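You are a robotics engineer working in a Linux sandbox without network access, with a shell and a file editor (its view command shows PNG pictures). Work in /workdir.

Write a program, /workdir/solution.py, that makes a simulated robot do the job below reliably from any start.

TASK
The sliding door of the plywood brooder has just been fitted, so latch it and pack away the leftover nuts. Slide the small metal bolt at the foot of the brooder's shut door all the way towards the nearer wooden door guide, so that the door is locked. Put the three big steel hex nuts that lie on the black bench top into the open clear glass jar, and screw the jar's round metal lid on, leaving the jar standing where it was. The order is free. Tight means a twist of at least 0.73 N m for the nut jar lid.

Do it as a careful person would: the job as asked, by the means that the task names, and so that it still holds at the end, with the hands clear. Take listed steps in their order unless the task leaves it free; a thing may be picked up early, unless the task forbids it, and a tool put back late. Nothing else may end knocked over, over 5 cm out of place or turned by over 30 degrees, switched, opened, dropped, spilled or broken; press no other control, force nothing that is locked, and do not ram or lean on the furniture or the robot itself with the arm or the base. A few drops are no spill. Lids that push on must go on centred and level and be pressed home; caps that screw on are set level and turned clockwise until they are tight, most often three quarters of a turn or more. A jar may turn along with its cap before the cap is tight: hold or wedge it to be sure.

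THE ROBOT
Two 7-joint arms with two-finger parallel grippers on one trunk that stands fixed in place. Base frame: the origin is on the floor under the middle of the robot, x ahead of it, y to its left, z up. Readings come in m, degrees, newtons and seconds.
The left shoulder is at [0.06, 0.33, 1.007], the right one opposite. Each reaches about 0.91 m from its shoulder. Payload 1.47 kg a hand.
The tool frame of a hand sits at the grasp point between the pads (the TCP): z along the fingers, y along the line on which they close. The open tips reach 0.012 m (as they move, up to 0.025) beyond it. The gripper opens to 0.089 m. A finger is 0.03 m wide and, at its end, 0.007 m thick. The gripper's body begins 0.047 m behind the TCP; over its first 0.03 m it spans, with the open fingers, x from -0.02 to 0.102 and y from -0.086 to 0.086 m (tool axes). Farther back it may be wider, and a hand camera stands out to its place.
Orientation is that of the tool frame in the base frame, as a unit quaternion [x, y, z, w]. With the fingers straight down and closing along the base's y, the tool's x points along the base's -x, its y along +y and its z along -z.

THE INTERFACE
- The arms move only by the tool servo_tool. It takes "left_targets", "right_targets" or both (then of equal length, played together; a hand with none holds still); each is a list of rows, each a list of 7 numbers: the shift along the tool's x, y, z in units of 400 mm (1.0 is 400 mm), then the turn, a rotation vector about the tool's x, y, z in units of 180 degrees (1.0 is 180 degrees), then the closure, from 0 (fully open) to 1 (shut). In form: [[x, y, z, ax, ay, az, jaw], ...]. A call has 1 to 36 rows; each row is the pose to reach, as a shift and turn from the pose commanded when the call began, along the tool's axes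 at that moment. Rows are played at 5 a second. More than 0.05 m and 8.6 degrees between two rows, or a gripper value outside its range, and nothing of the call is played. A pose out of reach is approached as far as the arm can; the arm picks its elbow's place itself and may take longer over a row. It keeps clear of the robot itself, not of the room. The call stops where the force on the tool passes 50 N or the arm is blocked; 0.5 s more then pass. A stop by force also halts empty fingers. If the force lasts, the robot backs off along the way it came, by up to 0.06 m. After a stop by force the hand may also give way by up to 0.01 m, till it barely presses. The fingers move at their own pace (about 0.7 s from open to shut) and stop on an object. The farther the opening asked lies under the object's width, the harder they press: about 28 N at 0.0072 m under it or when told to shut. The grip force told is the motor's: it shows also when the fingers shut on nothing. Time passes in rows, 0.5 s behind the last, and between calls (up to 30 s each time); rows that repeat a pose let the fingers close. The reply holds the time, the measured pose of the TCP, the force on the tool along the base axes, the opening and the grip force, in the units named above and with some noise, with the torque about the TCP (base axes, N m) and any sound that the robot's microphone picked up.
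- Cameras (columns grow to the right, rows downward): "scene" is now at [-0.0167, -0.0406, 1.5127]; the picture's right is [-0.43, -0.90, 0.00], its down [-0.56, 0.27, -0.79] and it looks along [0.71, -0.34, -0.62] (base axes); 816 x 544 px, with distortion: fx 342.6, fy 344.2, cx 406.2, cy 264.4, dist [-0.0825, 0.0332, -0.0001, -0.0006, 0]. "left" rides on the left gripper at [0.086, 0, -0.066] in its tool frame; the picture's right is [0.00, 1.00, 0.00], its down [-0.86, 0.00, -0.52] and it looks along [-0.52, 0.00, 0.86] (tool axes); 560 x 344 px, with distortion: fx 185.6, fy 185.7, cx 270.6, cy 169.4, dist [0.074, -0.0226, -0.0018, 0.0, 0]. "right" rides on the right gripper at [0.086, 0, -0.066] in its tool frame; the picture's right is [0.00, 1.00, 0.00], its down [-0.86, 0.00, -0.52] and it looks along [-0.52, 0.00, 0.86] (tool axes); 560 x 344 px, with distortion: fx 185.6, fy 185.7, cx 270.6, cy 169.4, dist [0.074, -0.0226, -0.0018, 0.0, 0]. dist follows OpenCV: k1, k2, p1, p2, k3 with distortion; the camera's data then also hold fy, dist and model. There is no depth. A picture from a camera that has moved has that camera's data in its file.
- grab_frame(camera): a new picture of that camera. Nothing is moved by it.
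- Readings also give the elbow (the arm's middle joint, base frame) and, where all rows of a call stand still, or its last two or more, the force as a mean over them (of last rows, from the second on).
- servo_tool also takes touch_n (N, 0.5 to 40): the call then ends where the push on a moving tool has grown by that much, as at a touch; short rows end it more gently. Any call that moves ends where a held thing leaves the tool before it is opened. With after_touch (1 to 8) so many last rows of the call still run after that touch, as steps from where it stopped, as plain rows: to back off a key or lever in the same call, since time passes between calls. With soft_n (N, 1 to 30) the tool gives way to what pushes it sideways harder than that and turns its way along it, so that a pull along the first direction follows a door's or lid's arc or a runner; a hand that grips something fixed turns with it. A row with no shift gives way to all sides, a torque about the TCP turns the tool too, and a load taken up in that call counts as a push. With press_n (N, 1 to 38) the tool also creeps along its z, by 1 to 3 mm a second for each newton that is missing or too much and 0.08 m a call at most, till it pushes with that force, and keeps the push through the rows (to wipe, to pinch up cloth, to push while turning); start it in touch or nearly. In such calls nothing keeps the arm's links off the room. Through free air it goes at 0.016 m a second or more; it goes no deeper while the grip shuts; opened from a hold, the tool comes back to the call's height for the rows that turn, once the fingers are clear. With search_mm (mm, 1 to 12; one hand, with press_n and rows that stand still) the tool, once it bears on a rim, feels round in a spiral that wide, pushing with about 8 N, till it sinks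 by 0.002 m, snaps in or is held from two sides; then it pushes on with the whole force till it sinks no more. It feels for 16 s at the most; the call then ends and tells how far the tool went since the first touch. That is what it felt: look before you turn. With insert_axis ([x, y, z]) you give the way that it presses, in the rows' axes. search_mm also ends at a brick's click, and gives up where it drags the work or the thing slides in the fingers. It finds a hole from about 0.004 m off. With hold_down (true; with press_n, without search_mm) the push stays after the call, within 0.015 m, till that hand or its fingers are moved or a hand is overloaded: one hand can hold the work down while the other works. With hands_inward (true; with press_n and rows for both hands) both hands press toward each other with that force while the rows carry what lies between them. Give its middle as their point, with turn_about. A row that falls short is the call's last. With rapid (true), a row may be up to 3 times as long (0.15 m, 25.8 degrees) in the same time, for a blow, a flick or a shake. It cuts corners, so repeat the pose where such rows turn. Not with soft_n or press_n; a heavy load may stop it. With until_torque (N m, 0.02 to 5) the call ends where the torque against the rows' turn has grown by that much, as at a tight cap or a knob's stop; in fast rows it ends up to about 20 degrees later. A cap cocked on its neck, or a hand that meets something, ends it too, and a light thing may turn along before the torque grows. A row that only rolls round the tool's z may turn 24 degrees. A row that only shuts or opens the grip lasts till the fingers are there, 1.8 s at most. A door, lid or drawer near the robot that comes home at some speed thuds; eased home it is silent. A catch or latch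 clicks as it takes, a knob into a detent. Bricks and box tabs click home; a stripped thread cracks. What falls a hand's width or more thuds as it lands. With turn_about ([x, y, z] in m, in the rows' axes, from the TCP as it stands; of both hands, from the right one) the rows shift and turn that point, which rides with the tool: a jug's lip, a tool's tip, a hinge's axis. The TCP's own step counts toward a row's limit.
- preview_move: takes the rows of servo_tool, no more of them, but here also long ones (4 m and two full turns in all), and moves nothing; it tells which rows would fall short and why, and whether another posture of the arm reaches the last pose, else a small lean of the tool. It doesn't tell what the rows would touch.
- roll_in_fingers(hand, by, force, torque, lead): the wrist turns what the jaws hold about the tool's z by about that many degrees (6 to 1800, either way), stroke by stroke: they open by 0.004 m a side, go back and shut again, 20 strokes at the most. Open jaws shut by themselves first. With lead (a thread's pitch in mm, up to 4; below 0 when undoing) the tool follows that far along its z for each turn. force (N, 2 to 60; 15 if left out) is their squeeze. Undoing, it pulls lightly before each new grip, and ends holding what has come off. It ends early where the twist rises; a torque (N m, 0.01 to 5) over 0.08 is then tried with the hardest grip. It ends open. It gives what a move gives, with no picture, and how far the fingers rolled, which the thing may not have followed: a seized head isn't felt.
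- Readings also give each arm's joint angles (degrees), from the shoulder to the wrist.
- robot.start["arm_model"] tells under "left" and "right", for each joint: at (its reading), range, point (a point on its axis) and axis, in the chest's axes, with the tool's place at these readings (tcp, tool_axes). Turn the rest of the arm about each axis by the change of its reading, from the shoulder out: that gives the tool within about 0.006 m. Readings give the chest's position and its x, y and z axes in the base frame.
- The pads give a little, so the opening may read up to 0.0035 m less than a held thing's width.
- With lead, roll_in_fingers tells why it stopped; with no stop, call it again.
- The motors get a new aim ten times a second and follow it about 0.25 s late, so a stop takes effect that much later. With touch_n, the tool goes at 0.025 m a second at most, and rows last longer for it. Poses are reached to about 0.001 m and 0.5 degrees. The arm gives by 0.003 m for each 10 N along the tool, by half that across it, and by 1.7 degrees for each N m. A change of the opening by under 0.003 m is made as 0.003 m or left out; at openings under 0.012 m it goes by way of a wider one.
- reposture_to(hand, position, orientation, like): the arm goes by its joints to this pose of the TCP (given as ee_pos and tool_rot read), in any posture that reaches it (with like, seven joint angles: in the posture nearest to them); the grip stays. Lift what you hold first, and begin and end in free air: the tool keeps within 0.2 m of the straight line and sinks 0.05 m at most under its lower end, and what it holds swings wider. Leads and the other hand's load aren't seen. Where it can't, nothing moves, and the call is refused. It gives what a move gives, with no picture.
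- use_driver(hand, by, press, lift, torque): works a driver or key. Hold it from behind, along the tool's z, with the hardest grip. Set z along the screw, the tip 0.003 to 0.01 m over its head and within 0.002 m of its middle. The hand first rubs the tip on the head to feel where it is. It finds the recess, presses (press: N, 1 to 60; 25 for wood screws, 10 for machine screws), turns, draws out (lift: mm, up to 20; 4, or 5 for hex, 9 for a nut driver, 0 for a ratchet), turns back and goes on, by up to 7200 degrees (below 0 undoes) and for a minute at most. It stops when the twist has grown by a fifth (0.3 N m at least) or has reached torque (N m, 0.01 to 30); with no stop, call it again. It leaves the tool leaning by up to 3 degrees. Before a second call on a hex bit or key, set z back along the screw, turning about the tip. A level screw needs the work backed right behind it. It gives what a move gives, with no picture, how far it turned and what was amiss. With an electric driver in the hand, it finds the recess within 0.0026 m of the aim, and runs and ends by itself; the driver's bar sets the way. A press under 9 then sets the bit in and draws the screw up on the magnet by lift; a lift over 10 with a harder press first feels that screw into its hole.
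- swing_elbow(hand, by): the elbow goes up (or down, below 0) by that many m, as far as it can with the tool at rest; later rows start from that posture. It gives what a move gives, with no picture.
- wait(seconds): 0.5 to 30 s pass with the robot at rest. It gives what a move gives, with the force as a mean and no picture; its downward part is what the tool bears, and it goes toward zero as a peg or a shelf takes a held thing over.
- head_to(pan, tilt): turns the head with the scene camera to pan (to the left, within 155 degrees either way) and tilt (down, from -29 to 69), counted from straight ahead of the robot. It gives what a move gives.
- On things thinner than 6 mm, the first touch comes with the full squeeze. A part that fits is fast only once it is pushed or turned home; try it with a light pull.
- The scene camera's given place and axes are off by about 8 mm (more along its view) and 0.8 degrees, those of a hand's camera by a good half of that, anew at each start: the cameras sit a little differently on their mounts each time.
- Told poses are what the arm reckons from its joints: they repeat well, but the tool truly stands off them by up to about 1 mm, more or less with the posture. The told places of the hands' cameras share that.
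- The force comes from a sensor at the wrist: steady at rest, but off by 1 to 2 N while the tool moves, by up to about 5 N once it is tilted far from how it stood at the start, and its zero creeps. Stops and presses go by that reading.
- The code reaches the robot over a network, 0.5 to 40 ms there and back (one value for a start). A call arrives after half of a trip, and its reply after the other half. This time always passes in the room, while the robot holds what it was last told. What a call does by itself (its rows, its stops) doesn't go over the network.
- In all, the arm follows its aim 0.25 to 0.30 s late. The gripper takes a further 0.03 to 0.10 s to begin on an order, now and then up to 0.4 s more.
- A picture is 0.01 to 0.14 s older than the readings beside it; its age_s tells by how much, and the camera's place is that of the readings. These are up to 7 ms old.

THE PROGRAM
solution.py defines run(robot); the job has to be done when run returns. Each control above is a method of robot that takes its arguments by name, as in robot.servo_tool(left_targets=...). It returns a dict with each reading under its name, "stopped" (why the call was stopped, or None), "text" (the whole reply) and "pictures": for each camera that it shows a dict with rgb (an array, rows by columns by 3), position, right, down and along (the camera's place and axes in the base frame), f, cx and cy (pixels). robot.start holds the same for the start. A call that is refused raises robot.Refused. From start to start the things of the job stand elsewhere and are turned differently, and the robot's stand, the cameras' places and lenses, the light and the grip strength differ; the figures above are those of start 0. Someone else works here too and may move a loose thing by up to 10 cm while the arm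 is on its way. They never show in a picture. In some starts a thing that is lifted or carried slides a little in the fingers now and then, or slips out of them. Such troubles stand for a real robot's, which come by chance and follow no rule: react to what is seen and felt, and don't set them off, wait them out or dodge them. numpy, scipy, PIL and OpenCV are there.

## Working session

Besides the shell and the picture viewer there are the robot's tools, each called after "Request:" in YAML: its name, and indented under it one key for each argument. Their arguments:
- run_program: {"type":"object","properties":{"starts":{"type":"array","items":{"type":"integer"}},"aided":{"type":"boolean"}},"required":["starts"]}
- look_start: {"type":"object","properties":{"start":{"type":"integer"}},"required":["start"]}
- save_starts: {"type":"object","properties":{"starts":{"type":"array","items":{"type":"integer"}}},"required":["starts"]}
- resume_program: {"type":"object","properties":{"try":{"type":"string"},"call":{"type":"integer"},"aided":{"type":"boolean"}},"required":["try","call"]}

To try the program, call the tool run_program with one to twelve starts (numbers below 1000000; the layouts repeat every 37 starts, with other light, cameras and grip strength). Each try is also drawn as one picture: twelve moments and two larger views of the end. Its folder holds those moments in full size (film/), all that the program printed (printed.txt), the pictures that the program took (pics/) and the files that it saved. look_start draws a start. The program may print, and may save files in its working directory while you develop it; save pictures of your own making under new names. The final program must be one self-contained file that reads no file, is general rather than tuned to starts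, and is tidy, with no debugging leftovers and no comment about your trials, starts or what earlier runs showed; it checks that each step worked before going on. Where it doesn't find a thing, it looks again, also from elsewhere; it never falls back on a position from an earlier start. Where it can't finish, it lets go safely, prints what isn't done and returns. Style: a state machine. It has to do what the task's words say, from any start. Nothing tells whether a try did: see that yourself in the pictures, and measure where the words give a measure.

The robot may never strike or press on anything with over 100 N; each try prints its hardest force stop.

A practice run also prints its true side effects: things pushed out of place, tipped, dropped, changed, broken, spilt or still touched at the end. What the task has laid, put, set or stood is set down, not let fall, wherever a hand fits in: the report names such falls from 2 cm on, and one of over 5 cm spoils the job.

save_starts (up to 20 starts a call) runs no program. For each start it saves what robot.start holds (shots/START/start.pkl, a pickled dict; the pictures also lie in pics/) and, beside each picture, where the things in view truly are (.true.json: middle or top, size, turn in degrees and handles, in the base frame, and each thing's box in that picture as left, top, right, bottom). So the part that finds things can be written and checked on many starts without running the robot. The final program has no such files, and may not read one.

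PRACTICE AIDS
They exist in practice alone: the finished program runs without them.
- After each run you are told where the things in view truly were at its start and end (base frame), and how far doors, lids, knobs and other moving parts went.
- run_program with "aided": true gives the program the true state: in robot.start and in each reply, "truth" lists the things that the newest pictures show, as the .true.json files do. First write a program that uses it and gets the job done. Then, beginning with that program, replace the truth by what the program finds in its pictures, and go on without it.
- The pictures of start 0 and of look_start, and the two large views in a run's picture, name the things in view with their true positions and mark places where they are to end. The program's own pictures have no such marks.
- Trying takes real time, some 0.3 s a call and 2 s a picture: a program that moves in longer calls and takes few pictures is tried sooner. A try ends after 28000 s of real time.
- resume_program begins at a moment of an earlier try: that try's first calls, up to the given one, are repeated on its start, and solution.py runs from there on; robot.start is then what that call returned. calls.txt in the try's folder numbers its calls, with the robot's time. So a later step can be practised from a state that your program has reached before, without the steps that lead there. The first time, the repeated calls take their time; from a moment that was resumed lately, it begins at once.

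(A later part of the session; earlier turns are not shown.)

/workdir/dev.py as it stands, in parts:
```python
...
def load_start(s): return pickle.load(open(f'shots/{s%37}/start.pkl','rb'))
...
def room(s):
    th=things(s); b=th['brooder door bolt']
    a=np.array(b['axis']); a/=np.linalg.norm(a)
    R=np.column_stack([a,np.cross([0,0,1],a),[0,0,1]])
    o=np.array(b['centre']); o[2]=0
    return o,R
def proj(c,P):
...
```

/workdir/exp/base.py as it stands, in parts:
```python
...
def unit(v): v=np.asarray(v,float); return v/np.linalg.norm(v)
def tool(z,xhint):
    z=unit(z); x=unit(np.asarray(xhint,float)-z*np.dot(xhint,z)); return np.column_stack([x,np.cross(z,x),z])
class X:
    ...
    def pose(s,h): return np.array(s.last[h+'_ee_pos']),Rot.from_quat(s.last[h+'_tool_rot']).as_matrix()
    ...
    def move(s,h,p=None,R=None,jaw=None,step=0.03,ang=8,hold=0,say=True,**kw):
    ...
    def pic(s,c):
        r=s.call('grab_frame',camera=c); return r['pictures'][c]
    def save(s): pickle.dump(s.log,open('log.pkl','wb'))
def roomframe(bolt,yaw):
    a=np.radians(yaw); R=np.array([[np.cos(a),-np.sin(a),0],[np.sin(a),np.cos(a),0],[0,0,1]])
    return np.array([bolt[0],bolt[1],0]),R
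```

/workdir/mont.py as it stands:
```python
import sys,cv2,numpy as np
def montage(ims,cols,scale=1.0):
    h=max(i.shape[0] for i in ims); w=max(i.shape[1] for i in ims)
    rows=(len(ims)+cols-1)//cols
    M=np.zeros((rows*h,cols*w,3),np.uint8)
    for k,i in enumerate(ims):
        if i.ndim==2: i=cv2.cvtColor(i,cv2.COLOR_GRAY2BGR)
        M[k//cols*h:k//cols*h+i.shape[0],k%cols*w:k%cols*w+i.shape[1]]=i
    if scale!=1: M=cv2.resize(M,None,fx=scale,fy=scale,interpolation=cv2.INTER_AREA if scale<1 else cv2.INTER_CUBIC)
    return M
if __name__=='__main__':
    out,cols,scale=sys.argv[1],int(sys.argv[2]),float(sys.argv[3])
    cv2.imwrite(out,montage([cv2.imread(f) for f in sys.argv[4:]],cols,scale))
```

View /workdir/v/a.png

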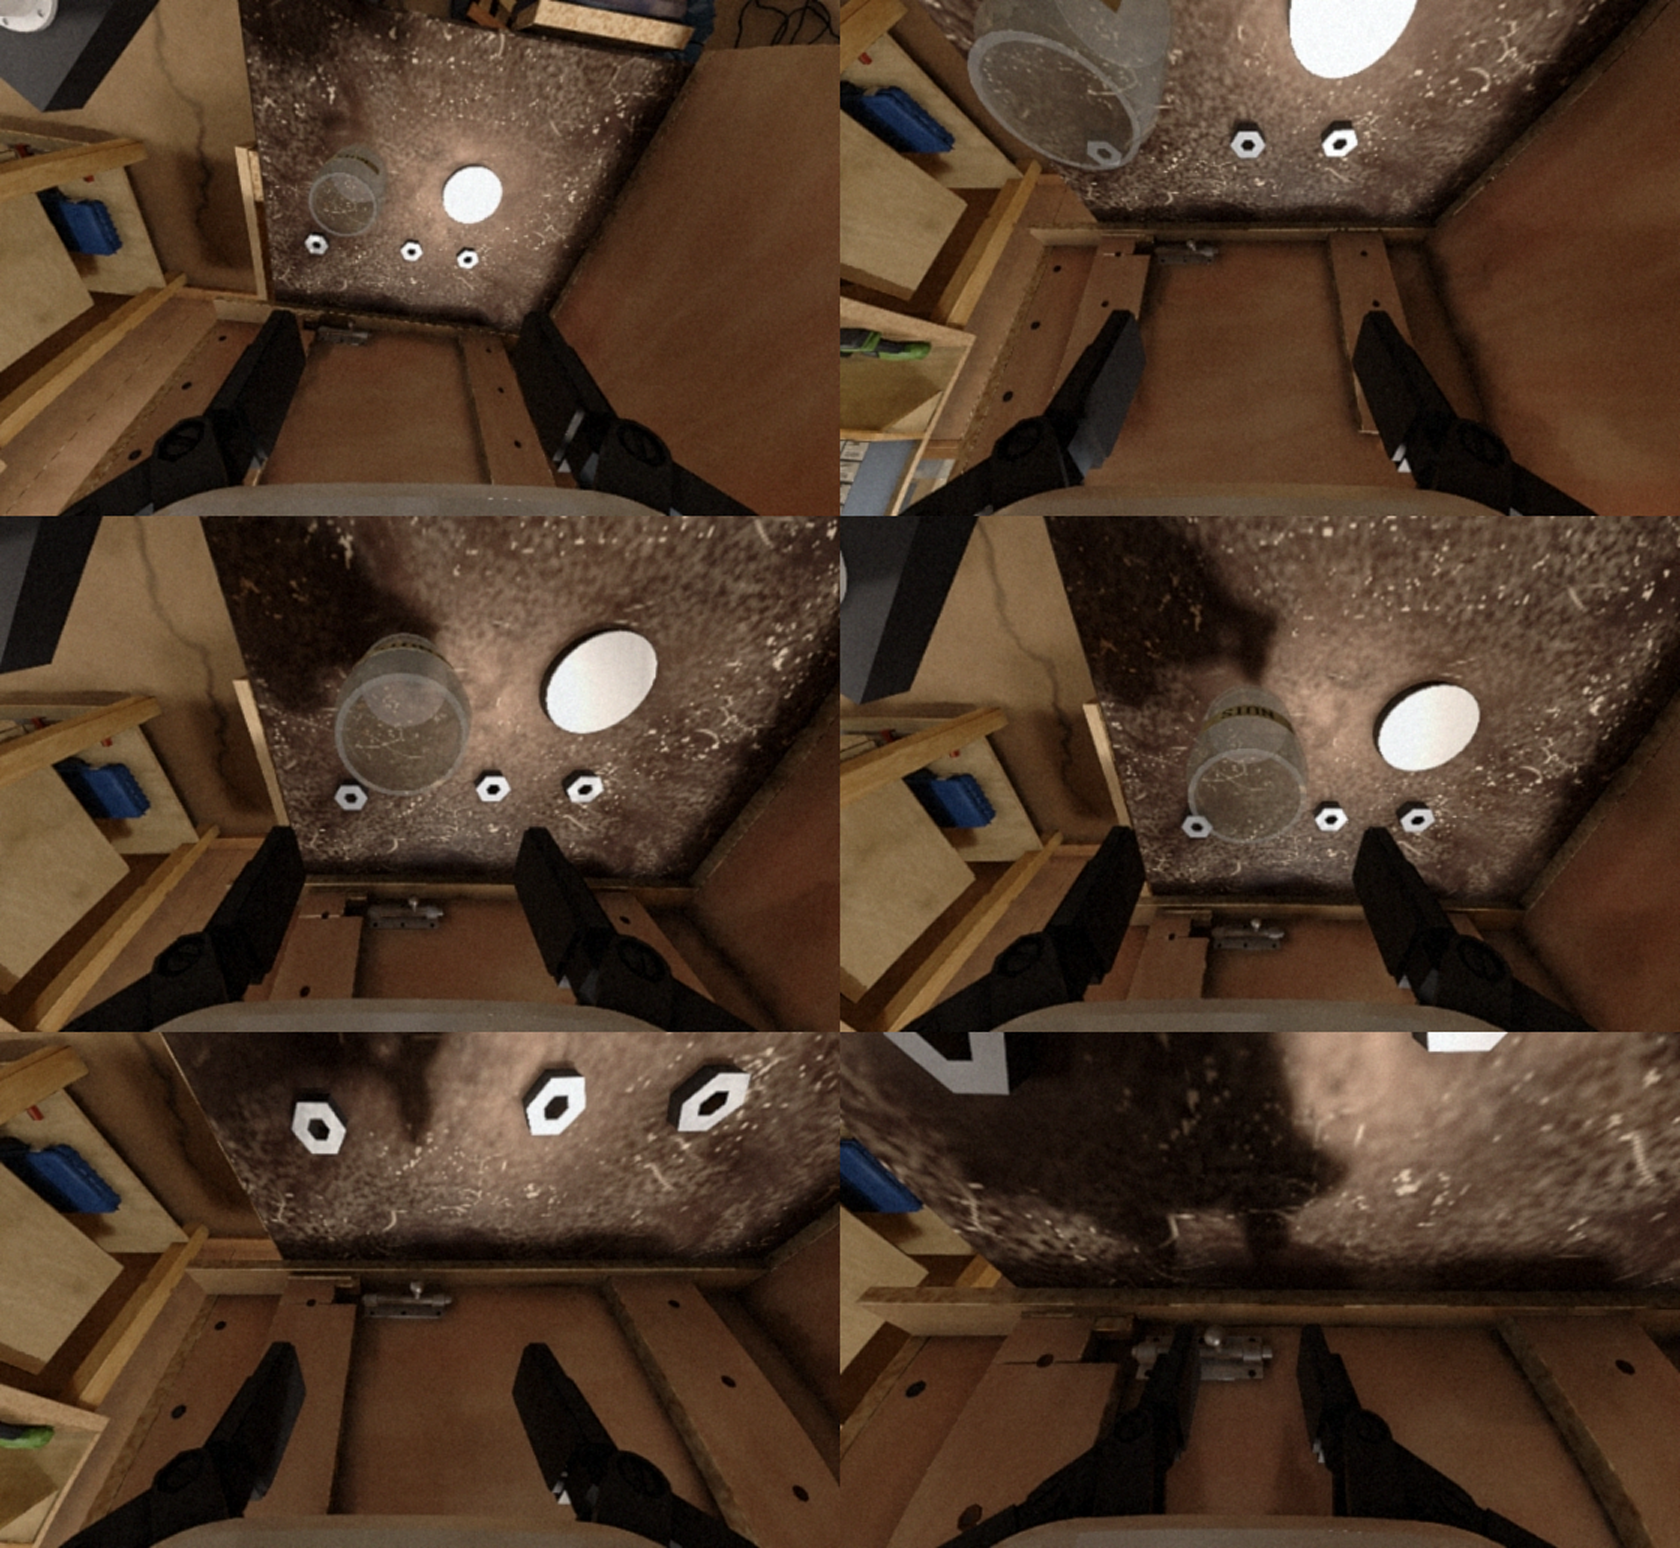

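View /workdir/v/b.png

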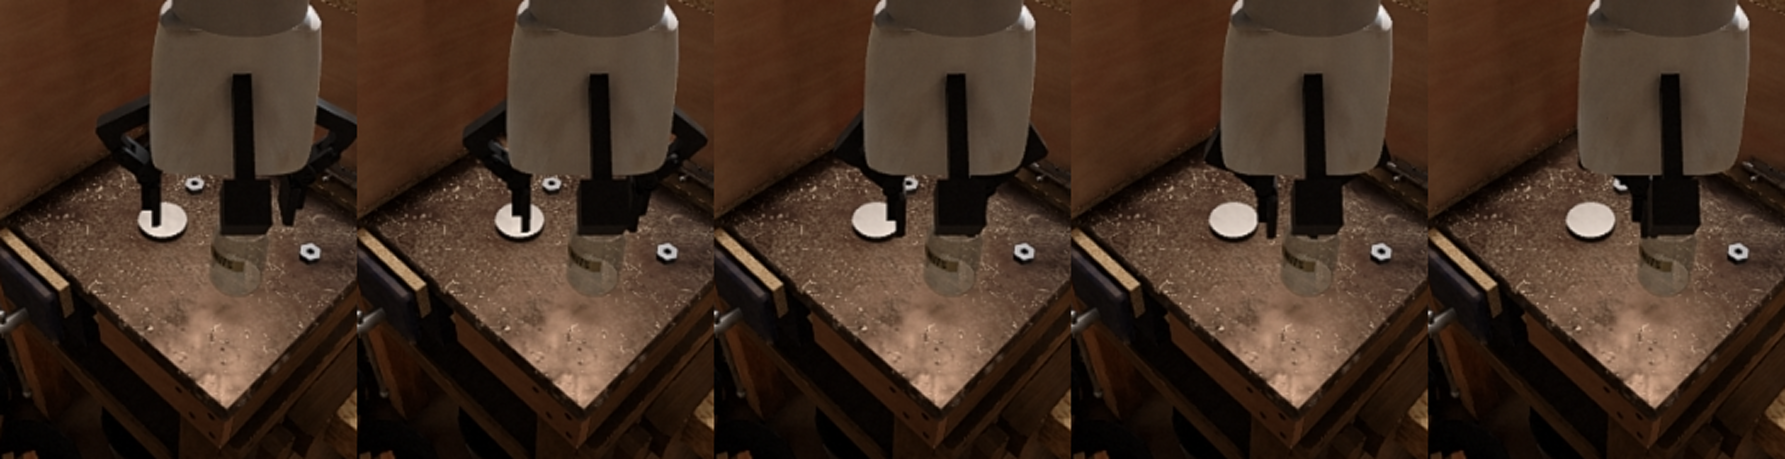

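```bash
cd /workdir; cat > exp/kin.py <<'E'
def turn(axis, angle):
    """Rotation matrices about one unit axis, for an angle or an array of angles (radians)."""
    k = np.array([[0, -axis[2], axis[1]], [axis[2], 0, -axis[0]], [-axis[1], axis[0], 0]])
    a = np.asarray(angle, float)[..., None, None]
    return np.eye(3) + np.sin(a) * k + (1 - np.cos(a)) * (k @ k)
class Chain:
    def __init__(self, start, side):
        m = start['arm_model'][side]
        chest, axes = np.array(start['chest position']), np.array(start['chest axes']).T
        self.home = np.radians(m['at'])
        self.axis = np.array([unit(axes @ a) for a in m['axis']])
        self.point = chest + np.array(m['point']) @ axes.T
        self.tcp = chest + axes @ m['tcp']
        self.rot = Rot.from_matrix(axes @ np.array(m['tool_axes']).T).as_matrix()
        self.lo, self.hi = np.radians(m['range']).T
    def fk(self, q):
        q = np.atleast_2d(q); n=len(q)
        R, t = np.tile(np.eye(3), (n, 1, 1)), np.zeros((n, 3))
        pts, axs = [], []
        for j in range(7):
            p = R @ self.point[j] + t
            pts.append(p); axs.append(R @ self.axis[j])
            R = R @ turn(self.axis[j], q[:, j] - self.home[j])
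            t = p - R @ self.point[j]
        return R @ self.tcp + t, R @ self.rot, np.stack(pts, 1), np.stack(axs, 1)
    def jac(self,q):
        p,R,pts,axs=self.fk(q)
        return p,R,np.concatenate([np.cross(axs,p[:,None]-pts),0.25*axs],2).transpose(0,2,1)
    def ik(self, p, R, q, steps=40, margin=np.radians(4)):
        q=np.array(np.atleast_2d(q),float)
        for it in range(steps):
            p1,R1,J=self.jac(q)
            e=np.concatenate([p-p1,0.25*Rot.from_matrix(R@R1.transpose(0,2,1)).as_rotvec()],1)
            if np.abs(e).max()<1e-4: break
            for _ in range(2):
                dq=(J.transpose(0,2,1)@np.linalg.solve(J@J.transpose(0,2,1)+4e-4*np.eye(6),e[...,None]))[...,0]
                stuck=((q<=self.lo+margin)&(dq<0))|((q>=self.hi-margin)&(dq>0))
                if not stuck.any(): break
                J=J*~stuck[:,None,:]
            dq*=np.minimum(1,0.4/(np.abs(dq).max(1,keepdims=True)+1e-9))
            q=np.clip(q+dq,self.lo+margin,self.hi-margin)
        return q,np.linalg.norm(e,axis=1)<1.5e-3
E
cat > chk.py <<'E'
exec(open('exp/base.py').read()); exec(open('exp/kin.py').read())
from dev import *
d=load_start(0); log=pickle.load(open('runs/003_start0/log.pkl','rb'))
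for side in ['left','right']:
    c=Chain(d,side); q=c.home.copy()
    p,R,pts,axs=c.fk(np.zeros(7)); print(side,'zero',p,R[0],pts[0],axs[0],sep='\n')
c=Chain(d,'left'); prev=None
for n,k,r in log:
    if 'left_joint angles' in r and 'left_targets' in k:
        q=np.radians(r['left_joint angles']); p,R,pts,axs=c.fk(q)
        Rm=Rot.from_quat(r['left_tool_rot'])
        s=''
        if prev is not None:
            qq=prev[0].copy()
            for t in np.linspace(0,1,20)[1:]:
                Rt=(prev[2]*Rot.from_rotvec((prev[2].inv()*Rm).as_rotvec()*t)).as_matrix()
                qq,ok=c.ik(prev[1]*(1-t)+t*np.array(r['left_ee_pos']),Rt,qq,margin=0)
            s=np.round(np.degrees(qq[0]-q),1)
        print((p[0]-r['left_ee_pos'])*1000,np.degrees((Rot.from_matrix(R[0]).inv()*Rm).magnitude()).round(2),s)
        prev=(q,np.array(r['left_ee_pos']),Rm)
E
python3 chk.py
```

```text
left
zero
[[-0.0414  0.33    1.8892]]
[[-1.      0.0001 -0.    ]
 [-0.0001 -1.     -0.    ]
 [-0.     -0.      1.    ]]
[[ 0.0598  0.33    1.0069]
 [ 0.0598  0.33    1.0069]
 [ 0.0599  0.33    1.2999]
 [ 0.1123  0.33    1.2999]
 [ 0.0348  0.33    1.6423]
 [ 0.0348  0.33    1.6423]
 [-0.0413  0.33    1.7394]]
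[[ 0.      0.     -1.    ]
 [-0.0003  1.      0.    ]
 [-0.     -0.     -1.    ]
 [-0.0003  1.      0.    ]
 [ 0.0001  0.     -1.    ]
 [-0.0002  1.      0.    ]
 [ 0.      0.     -1.    ]]
right
zero
[[-0.0411 -0.33    1.8891]]
[[-1.      0.0001  0.    ]
 [-0.0001 -1.      0.    ]
 [ 0.      0.      1.    ]]
[[ 0.06   -0.33    1.0069]
 [ 0.06   -0.33    1.0069]
 [ 0.06   -0.33    1.2999]
 [ 0.1125 -0.33    1.2999]
 [ 0.0349 -0.33    1.6424]
 [ 0.0349 -0.33    1.6424]
 [-0.0411 -0.33    1.7393]]
[[ 0.      0.      1.    ]
 [-0.0002  1.      0.    ]
 [ 0.     -0.      1.    ]
 [-0.0002  1.     -0.    ]
 [-0.      0.      1.    ]
 [-0.0001  1.     -0.    ]
 [ 0.      0.      1.    ]]
[0.3999 0.4999 0.3543] 0.09 
[-0.2723  0.121   0.2555] 0.1 [ 0.1  0.2  0.  -0.2 -0.3  0.2  0.2]
[-0.8895  0.1601 -0.5421] 0.13 [-0.   0.   0.1 -0.1 -0.1 -0.1 -0. ]
[0.3627 0.5421 0.2574] 0.1 [ 0.   0.1  0.1 -0.1 -0.   0.   0.1]
[-0.2344  0.1435 -0.0596] 0.18 [-0.3  0.1  0.5  0.2 -0.4 -0.1  0.1]
[ 0.0742  0.5082 -0.0851] 0.1 [-0.2 -0.1  0.4  0.4 -0.4 -0.2  0.2]
[ 0.2583  0.8538 -0.4684] 0.18 [-0.5 -0.5  0.4  1.3 -0.2 -0.5  0.3]
[0.0717 0.4186 0.158 ] 0.09 [-0.1  0.4  0.9 -0.4 -0.8  0.4  0.2]
[-0.2681 -0.1815 -0.1148] 0.13 [ 0.7  0.6  0.4 -0.3 -0.6  0.8  0.4]
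[-0.2087 -0.1336  0.192 ] 0.08 [ 0.5  0.8  0.4 -0.1 -0.7  0.4  0.5]
[-0.0535  0.2945 -0.042 ] 0.05 [ 0.1 -0.  -0.1 -0.1 -0.  -0.  -0. ]
[-0.0535  0.3945 -0.042 ] 0.05 [ 0.1 -0.1 -0.1 -0.1 -0.   0.  -0. ]
[-0.0535  0.2945 -0.042 ] 0.05 [ 0.1 -0.  -0.1 -0.1 -0.   0.  -0. ]
[-0.0535  0.3945 -0.042 ] 0.05 [ 0.1 -0.1 -0.1 -0.1 -0.   0.  -0. ]
[-0.0535  0.3945 -0.042 ] 0.05 [ 0.1 -0.1 -0.1 -0.1 -0.   0.  -0. ]
```

```bash
cd /workdir; cat > exp/body.py <<'E'
def arm_balls(p,R,pts,axs):
    sh,up,el,wr,fl=pts[:,1],pts[:,2],pts[:,3],pts[:,4],pts[:,6]
    z=R[:,:,2]; fore=-axs[:,4]*np.sign(np.sum(-axs[:,4]*(wr-el),1))[:,None]
    L=[(sh+0.04*axs[:,1],0.07),(sh-0.04*axs[:,1],0.07),(0.6*sh+0.4*up,0.07),(0.3*sh+0.7*up,0.065),
       (el+0.04*axs[:,3],0.06),(el-0.04*axs[:,3],0.06),(wr-0.27*fore,0.06),(wr-0.2*fore,0.055),(wr-0.13*fore,0.055),
       (wr-0.07*fore+0.025*axs[:,5],0.05),(wr-0.07*fore-0.025*axs[:,5],0.05),
       (wr+0.04*axs[:,5],0.05),(wr-0.04*axs[:,5],0.05),(fl-0.1*z,0.05),(fl-0.05*z,0.046),(fl,0.043)]
    return np.stack([a for a,b in L],1),np.array([b for a,b in L])
E
cat > chk.py <<'E'
exec(open('exp/base.py').read()); exec(open('exp/kin.py').read()); exec(open('exp/body.py').read())
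from dev import *
ims=[]
for s in [0,4,14,34]:
    d=load_start(s); cam=d['pictures']['scene']; im=cam['rgb'][...,::-1].copy()
    for side in ['left','right']:
        c=Chain(d,side); F=c.fk(c.home); B,r=arm_balls(*F)
        for k,(b,rr) in enumerate(zip(B[0],r)):
            v=b-cam['position']; D=np.linalg.norm(v); v/=D; a=unit(np.cross(v,[0,0,1])); e=np.cross(v,a)
            t=np.linspace(0,2*np.pi,40)[:,None]; ring=cam['position']+v+np.tan(np.arcsin(min(.99,rr/D)))*(np.cos(t)*a+np.sin(t)*e)
            uv=proj(cam,ring); uv=uv[np.isfinite(uv).all(1)]
            if len(uv): cv2.polylines(im,[uv.round().astype(np.int32)],False,(0,255,0) if k not in (4,9,11) else (0,0,255),1)
        for box in [((-0.0375,0.0375),(-0.052,0.052),(-0.15,-0.05)),((0.07,0.102),(-0.016,0.016),(-0.085,-0.047))]:
            C=np.array([[x,y,z] for x in box[0] for y in box[1] for z in box[2]])
            uv=proj(cam,F[0][0]+C@F[1][0].T)
            for i in range(8):
                for j in (1,2,4):
                    if i&j==0 and np.isfinite(uv[[i,i|j]]).all(): cv2.line(im,tuple(uv[i].round().astype(int)),tuple(uv[i|j].round().astype(int)),(255,255,0),1)
    ims.append(im)
cv2.imwrite('v/a.png',montage(ims,2))
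E
python3 chk.py
```

```text
(no output)
```

View /workdir/v/a.png

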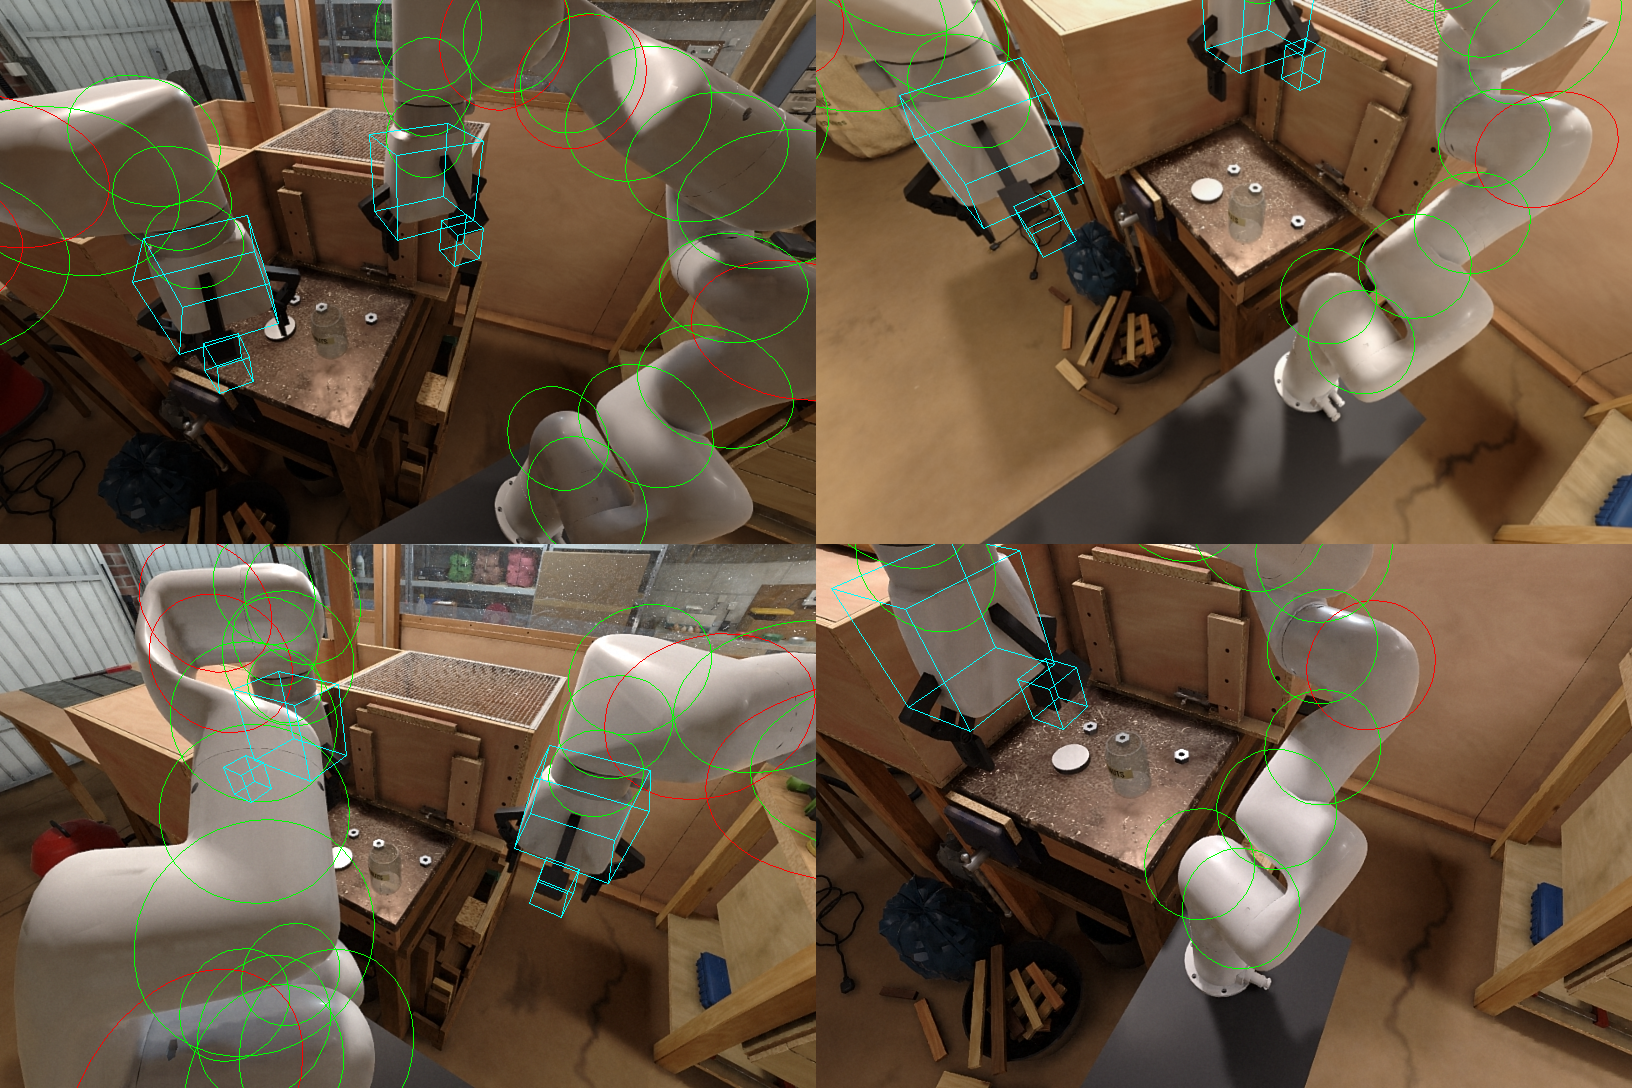

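```bash
cd /workdir; cat > exp/body.py <<'E'
def arm_balls(p,R,pts,axs):
    sh,up,el,wr,fl=pts[:,1],pts[:,2],pts[:,3],pts[:,4],pts[:,6]
    z=R[:,:,2]; fore=axs[:,4]*np.sign(np.sum(axs[:,4]*(wr-el),1))[:,None]
    L=[(sh+0.08*axs[:,1],0.07),(sh-0.08*axs[:,1],0.07),(0.6*sh+0.4*up,0.075),(0.3*sh+0.7*up,0.065),
       (el+0.06*axs[:,3],0.06),(el-0.06*axs[:,3],0.06),(wr-0.27*fore,0.06),(wr-0.2*fore,0.055),(wr-0.13*fore,0.055),
       (wr-0.07*fore+0.035*axs[:,5],0.05),(wr-0.07*fore-0.035*axs[:,5],0.05),
       (wr+0.045*axs[:,5],0.05),(wr-0.045*axs[:,5],0.05),(fl-0.1*z,0.05),(fl-0.05*z,0.046),(fl,0.043)]
    return np.stack([a for a,b in L],1),np.array([b for a,b in L])
def hand_balls(opening):
    y=opening/2; out=y+0.026-0.035; dz=np.sqrt(0.055**2-out**2); base=dz-0.0909; tip=base+0.061
    L=[]
    for s in(-1,1):
        for x in(-0.011,0.011):
            for z in(0.004,0.016,0.028): L.append((x,s*(y+0.004),tip-z,0.004))
        L+=[(0,s*(y+0.011),base+0.015,0.012),(0,s*(y+0.026),base,0.013),(0,s*(y+0.028),base-0.025,0.015)]
        for z in(-0.075,-0.12): L.append((0,s*0.018,z,0.04))
        for x in(-0.02,0.02): L.append((x,s*0.035,-0.065,0.016))
    L+=[(0.088,0,-0.073,0.024),(0.06,0,-0.1,0.014)]
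    L=np.array(L); return L[:,:3],L[:,3]
BOXES=np.array([[-0.205,0.32,-0.4,-0.012,0.88,1.22],[-0.205,0.32,-0.1,0.014,0.88,0.894],[-0.115,-0.035,-0.1,0.003,0.88,1.11],[0.18,0.27,-0.1,0.003,0.88,1.11],[-0.05,0.21,-0.1,0.005,1.15,1.19],
  [0.315,0.8,-0.4,0.415,0.88,1.21],[-0.21,0.8,-0.4,0.45,0.0,0.88],[-3,3,-3,-0.45,0,3]])
def room_gap(P,r,o,W,boxes=BOXES):
    L=(P-o)@W
    c=(boxes[:,0::2]+boxes[:,1::2])/2; h=(boxes[:,1::2]-boxes[:,0::2])/2
    d=np.abs(L[...,None,:]-c)-h
    return (np.linalg.norm(np.maximum(d,0),axis=-1)+np.minimum(d.max(-1),0)).min(-1)-r
def postures(c,p,R,o,W,n=200,rng=np.random.default_rng(0),boxes=BOXES):
    q0=rng.uniform(c.lo,c.hi,(n,7))*0.8
    q,ok=c.ik(p,R,q0,60,np.radians(10)); q=q[ok]
    if not len(q): return q,[]
    B,r=arm_balls(*c.fk(q)); g=room_gap(B[:,2:],r[2:],o,W,boxes).min(1)
    return q,g
E
cat > chk.py <<'E'
exec(open('exp/base.py').read()); exec(open('exp/kin.py').read()); exec(open('exp/body.py').read())
from dev import *
for s in [0,4,8,13,14,19,21,34]:
    d=load_start(s); o,W=room(s)
    for side in ['left','right']:
        c=Chain(d,side); out=[]
        for az in range(45,226,20):
            a=np.radians(az); z=-np.array([np.cos(a),np.sin(a),0.05])
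            R=W@tool(z,[0,0,1]); p=o+W@[0,0.232,0.94]
            q,g=postures(c,p,R,o,W,100)
            out.append(f'{az}:{len(q)}/{max(g)*100:.1f}' if len(q) else f'{az}:-')
        print(s,side,((c.point[1]*[1,1,0]-o)@W)[:2].round(2),' '.join(out))
E
time python3 chk.py
```

```text
0 left [-0.01  0.84] 45:71/2.2 65:53/2.3 85:31/1.1 105:39/2.4 125:73/2.2 145:62/2.2 165:45/2.4 185:45/2.4 205:- 225:-
0 right [-0.47  0.37] 45:22/2.3 65:27/2.3 85:63/2.4 105:55/2.4 125:69/2.3 145:44/2.3 165:22/-0.2 185:60/2.4 205:71/2.4 225:71/1.8
4 left [-0.28  0.95] 45:43/1.1 65:47/2.3 85:60/2.4 105:30/2.4 125:43/2.2 145:67/2.2 165:48/2.4 185:- 205:- 225:-
4 right [-0.29  0.29] 45:46/2.2 65:62/2.3 85:54/2.4 105:49/2.4 125:18/2.2 145:21/1.2 165:- 185:- 205:21/1.0 225:47/1.8
8 left [-0.41  0.95] 45:- 65:42/1.9 85:46/2.4 105:61/2.4 125:25/2.2 145:29/2.2 165:38/2.4 185:- 205:- 225:-
8 right [-0.41  0.29] 45:23/2.2 65:29/2.3 85:41/2.4 105:68/2.4 125:69/2.2 145:51/2.2 165:13/2.4 185:23/2.4 205:68/2.4 225:69/1.8
13 left [0.05 0.76] 45:63/2.2 65:53/2.3 85:25/0.6 105:47/2.4 125:62/2.2 145:58/2.2 165:58/2.4 185:45/2.4 205:42/2.4 225:-
13 right [-0.41  0.3 ] 45:24/2.3 65:33/2.3 85:46/2.4 105:42/2.4 125:59/2.3 145:55/2.3 165:37/2.4 185:27/2.4 205:77/2.4 225:61/1.8
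14 left [-0.01  0.56] 45:61/2.2 65:13/2.3 85:- 105:- 125:25/2.2 145:51/2.2 165:51/2.4 185:33/2.4 205:28/2.4 225:41/1.8
14 right [-0.67  0.56] 45:- 65:- 85:55/2.4 105:44/2.4 125:65/2.3 145:38/2.3 165:48/2.4 185:48/2.4 205:35/2.4 225:40/1.8
19 left [-0.06  0.98] 45:37/2.2 65:58/2.3 85:42/2.4 105:38/2.4 125:59/2.2 145:42/2.2 165:42/1.1 185:- 205:- 225:-
19 right [-0.52  0.51] 45:47/1.0 65:30/2.3 85:62/2.4 105:67/2.4 125:65/2.3 145:23/-0.2 165:52/2.4 185:65/2.4 205:67/2.4 225:42/1.8
21 left [-0.06  0.68] 45:74/2.2 65:73/2.3 85:57/2.4 105:39/2.4 125:65/2.2 145:68/2.2 165:62/2.4 185:58/2.4 205:23/2.4 225:33/1.8
21 right [-0.52  0.22] 45:- 65:34/2.3 85:40/2.4 105:64/2.4 125:62/2.2 145:64/2.2 165:48/2.4 185:24/1.5 205:59/2.4 225:68/1.8
34 left [-0.27  1.07] 45:- 65:- 85:50/2.4 105:58/2.4 125:63/2.2 145:55/0.4 165:- 185:- 205:- 225:-
34 right [-0.27  0.41] 45:54/2.3 65:43/2.3 85:43/2.4 105:39/2.4 125:26/2.3 145:- 165:12/2.4 185:25/2.4 205:51/2.4 225:47/1.8
real	0m7.052s
user	0m7.059s
sys	0m0.087s
```

```bash
cd /workdir; cat > exp/e2.py <<'E'
def run(robot):
    x=X(robot); o,W=roomframe((0.656,-0.257),45)
    P=lambda *a:o+W@np.array(a)
    T=lambda z,xh:W@tool(z,xh)
    D=lambda az:W@tool([0,0,-1],[np.cos(np.radians(az)),np.sin(np.radians(az)),0])
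    jaw=lambda w:1-w/0.0887
    x.move('left',[0.25,0.3,1.2])
    jar=np.array([0.49,-0.094,0.983])
    h='right'
    for k,n in enumerate([[0.525,-0.2,0.88],[0.61,-0.101,0.88],[0.667,-0.044,0.88]]):
        n=np.array(n); az=[180,180,120][k]
        x.move(h,n+[0,0,0.2],D(az),jaw=jaw(0.042))
        x.move(h,n+[0,0,0.04]); x.pic(h)
        x.move(h,n+[0,0,0.01],step=0.004,touch_n=4)
        p,R=x.pose(h); x.move(h,p+[0,0,0.003])
        x.move(h,jaw=jaw(0.012),hold=3); x.pic(h)
        x.move(h,n+[0,0,0.16]); 
        x.move(h,jar+[0,0,0.05]); x.pic(h)
        x.move(h,jar+[0,0,-0.04],step=0.004,touch_n=3); x.pic(h)
        p,R=x.pose(h); x.move(h,p+[0,0,0.004])
        r=x.move(h,jaw=jaw(x.last[h+'_opening']+0.005),hold=3); print(r['text'][-300:])
        x.move(h,jar+[0,0,0.06]); x.pic(h)
    lid=np.array([0.589,0.005,0.88])
    x.move(h,lid+[0,0,0.16],D(135),jaw=0)
    x.move(h,lid+[0,0,0.03]); x.pic(h)
    x.move(h,lid+[0,0,0.0],step=0.004,touch_n=4)
    p,R=x.pose(h); x.move(h,p+[0,0,0.0085])
    x.move(h,jaw=jaw(0.06),hold=3); x.pic(h)
    x.move(h,lid+[0,0,0.16]); x.pic(h)
    x.move(h,jar+[0,0,0.035],D(225)); x.pic(h)
    r=x.move(h,jar+[0,0,-0.01],step=0.003,touch_n=4); x.pic(h); x.pic('scene')
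    for az in (195,165,135,105):
        r=x.move(h,None,D(az),press_n=8,until_torque=1.0,ang=5); print(r['text'][-200:])
    x.save()
E
cat exp/base.py exp/kin.py exp/body.py exp/e2.py > solution.py
```

```text
(no output)
```

Request:
run_program:
  starts: [0]
  aided: true

```text
start 0: the program ran to its end; ended at 74 s after 67 calls; force stops 0; side effects: nut jar/cap is still touched; picture: runs/004_start0/film.png
truly, at the start (base frame, m): brooder door bolt middle [0.656, -0.257, 0.916], slid to 0.022 (shut 0.0, open 0.022); m-sixteen hex nut middle [0.61, -0.101, 0.886], turned -135.0 degrees; nut jar middle [0.49, -0.094, 0.931], turned -135.0 degrees; m-sixteen hex nut middle [0.667, -0.044, 0.886], turned -135.0 degrees; m-sixteen hex nut middle [0.525, -0.2, 0.886], turned -135.0 degrees; nut jar lid middle [0.589, 0.005, 0.886], turned -135.0 degrees; vice jaw middle [0.521, 0.197, 0.821], slid to 0.096 (shut 0.0, open 0.1); brooder door middle [0.718, -0.222, 1.038], slid to -0.0 (shut 0.0, open 0.25)
truly, at the end (base frame, m): brooder door bolt middle [0.656, -0.257, 0.916], slid to 0.022 (shut 0.0, open 0.022); m-sixteen hex nut middle [0.501, -0.071, 0.89], turned -51.0 degrees; nut jar middle [0.485, -0.071, 0.931], turned 173.0 degrees; m-sixteen hex nut middle [0.492, -0.062, 0.903], turned 168.0 degrees; m-sixteen hex nut middle [0.469, -0.07, 0.89], turned -111.0 degrees; nut jar lid middle [0.503, -0.079, 0.985], turned -162.0 degrees; brooder door middle [0.718, -0.222, 1.038], slid to -0.0 (shut 0.0, open 0.25); vice jaw middle [0.521, 0.197, 0.821], slid to 0.096 (shut 0.0, open 0.1); vice handle middle [0.505, 0.213, 0.747], turned to 4320.0 degrees (shut 0.0, open 4500.0)
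truly, parts that move: brooder door bolt slides from 0 (shut) to 22 (open) mm: 22 at the start, 22 to 22 on the way, 22 at the end; vice jaw slides from 0 (shut) to 100 (open) mm: 96 at the start, 96 to 96 on the way, 96 at the end; brooder door slides from 0 (shut) to 250 (open) mm: -0 at the start, -0 to -0 on the way, -0 at the end; vice handle turns from 0 (shut) to 4500 (open) degrees: 4320 at the start, 4320 to 4320 on the way, 4320 at the end
0.01] op 0.0884 0.0 q [167.9, -67.6, -95.3, 76.1, -66.7, 90.5, -116.8] stop None pics []
right t 60.2 p [0.5896 0.0049 0.9009] err 0.0003 0.0 F [-0.2, -0.3, 0.7] T [0.0, -0.03, -0.01] op 0.0739 28.3 q [167.9, -67.5, -95.3, 76.1, -66.7, 90.6, -116.9] stop None pics []
right t 61.8 p [0.5882 0.004  1.0236] err 0.0164 0.0 F [-0.2, -0.2, 0.1] T [0.04, -0.03, 0.0] op 0.0739 28.1 q [175.6, -59.1, -92.6, 59.1, -61.4, 103.4, -122.5] stop None pics []
right t 64.3 p [ 0.5116 -0.0719  1.0186] err 0.0309 19.4 F [-0.4, 0.5, -0.1] T [-0.06, -0.06, 0.0] op 0.0739 28.5 q [159.9, -85.8, -54.1, 91.7, -83.6, 125.7, -175.5] stop None pics []
right t 66.5 p [ 0.5044 -0.0796  1.0042] err 0.0373 0.3 F [-0.3, -0.2, 0.9] T [0.0, -0.02, 0.01] op 0.0739 28.6 q [157.3, -87.8, -54.8, 96.0, -83.1, 124.8, -174.2] stop stopped in row 8 (right hand): the force on the tool changed by as much as was asked; the commanded pose now lies on the row's line, as far along as the tool got pics []
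right t 67.8 p [ 0.5045 -0.0792  1.0039] err 0.0005 0.4 F [-0.7, -1.3, 7.9] T [-0.01, 0.18, 0.04] op 0.0739 28.3 q [156.6, -87.3, -55.4, 96.3, -82.3, 123.6, -163.9] stop None pics []
ts allow a turn about the tool's z of: [360.0, -10.0]
chest position: [-0.0002, 0.0, 1.0069]
chest axes: [[1.0, 0.0, 0.0001], [0.0, 1.0, 0.0001], [-0.0001, -0.0001, 1.0]]
head pan, tilt: [-25.5, 38.1]
right t 69.7 p [ 0.5041 -0.079   1.0008] err 0.0031 0.6 F [-2.3, -0.6, 6.4] T [0.1, 0.14, 0.04] op 0.0739 27.7 q [154.6, -85.2, -58.0, 97.1, -80.2, 120.6, -134.4] stop None pics []
ht joints allow a turn about the tool's z of: [340.0, -40.0]
chest position: [-0.0002, 0.0, 1.0069]
chest axes: [[1.0, 0.0, 0.0002], [0.0, 1.0, 0.0], [-0.0002, 0.0, 1.0]]
head pan, tilt: [-25.5, 38.1]
right t 71.6 p [ 0.5042 -0.0775  0.9999] err 0.0018 0.3 F [-0.6, 2.4, 6.5] T [0.03, -0.07, 0.01] op 0.0739 28.2 q [153.5, -82.1, -60.8, 96.7, -77.6, 117.9, -104.7] stop None pics []
allow a turn about the tool's z of: [310.0, -70.0]
chest position: [-0.0002, 0.0001, 1.0069]
chest axes: [[1.0, 0.0, 0.0002], [0.0, 1.0, -0.0001], [-0.0002, 0.0001, 1.0]]
head pan, tilt: [-25.5, 38.1]
right t 73.5 p [ 0.5054 -0.0797  0.9983] err 0.003 0.5 F [1.2, -2.2, 8.3] T [-0.19, 0.14, 0.08] op 0.0739 27.4 q [151.6, -79.1, -63.5, 96.8, -74.7, 114.8, -75.5] stop None pics []
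low a turn about the tool's z of: [280.0, -100.0]
chest position: [-0.0002, -0.0001, 1.0069]
chest axes: [[1.0, 0.0, 0.0001], [0.0, 1.0, 0.0001], [-0.0001, -0.0001, 1.0]]
head pan, tilt: [-25.5, 38.1]
```

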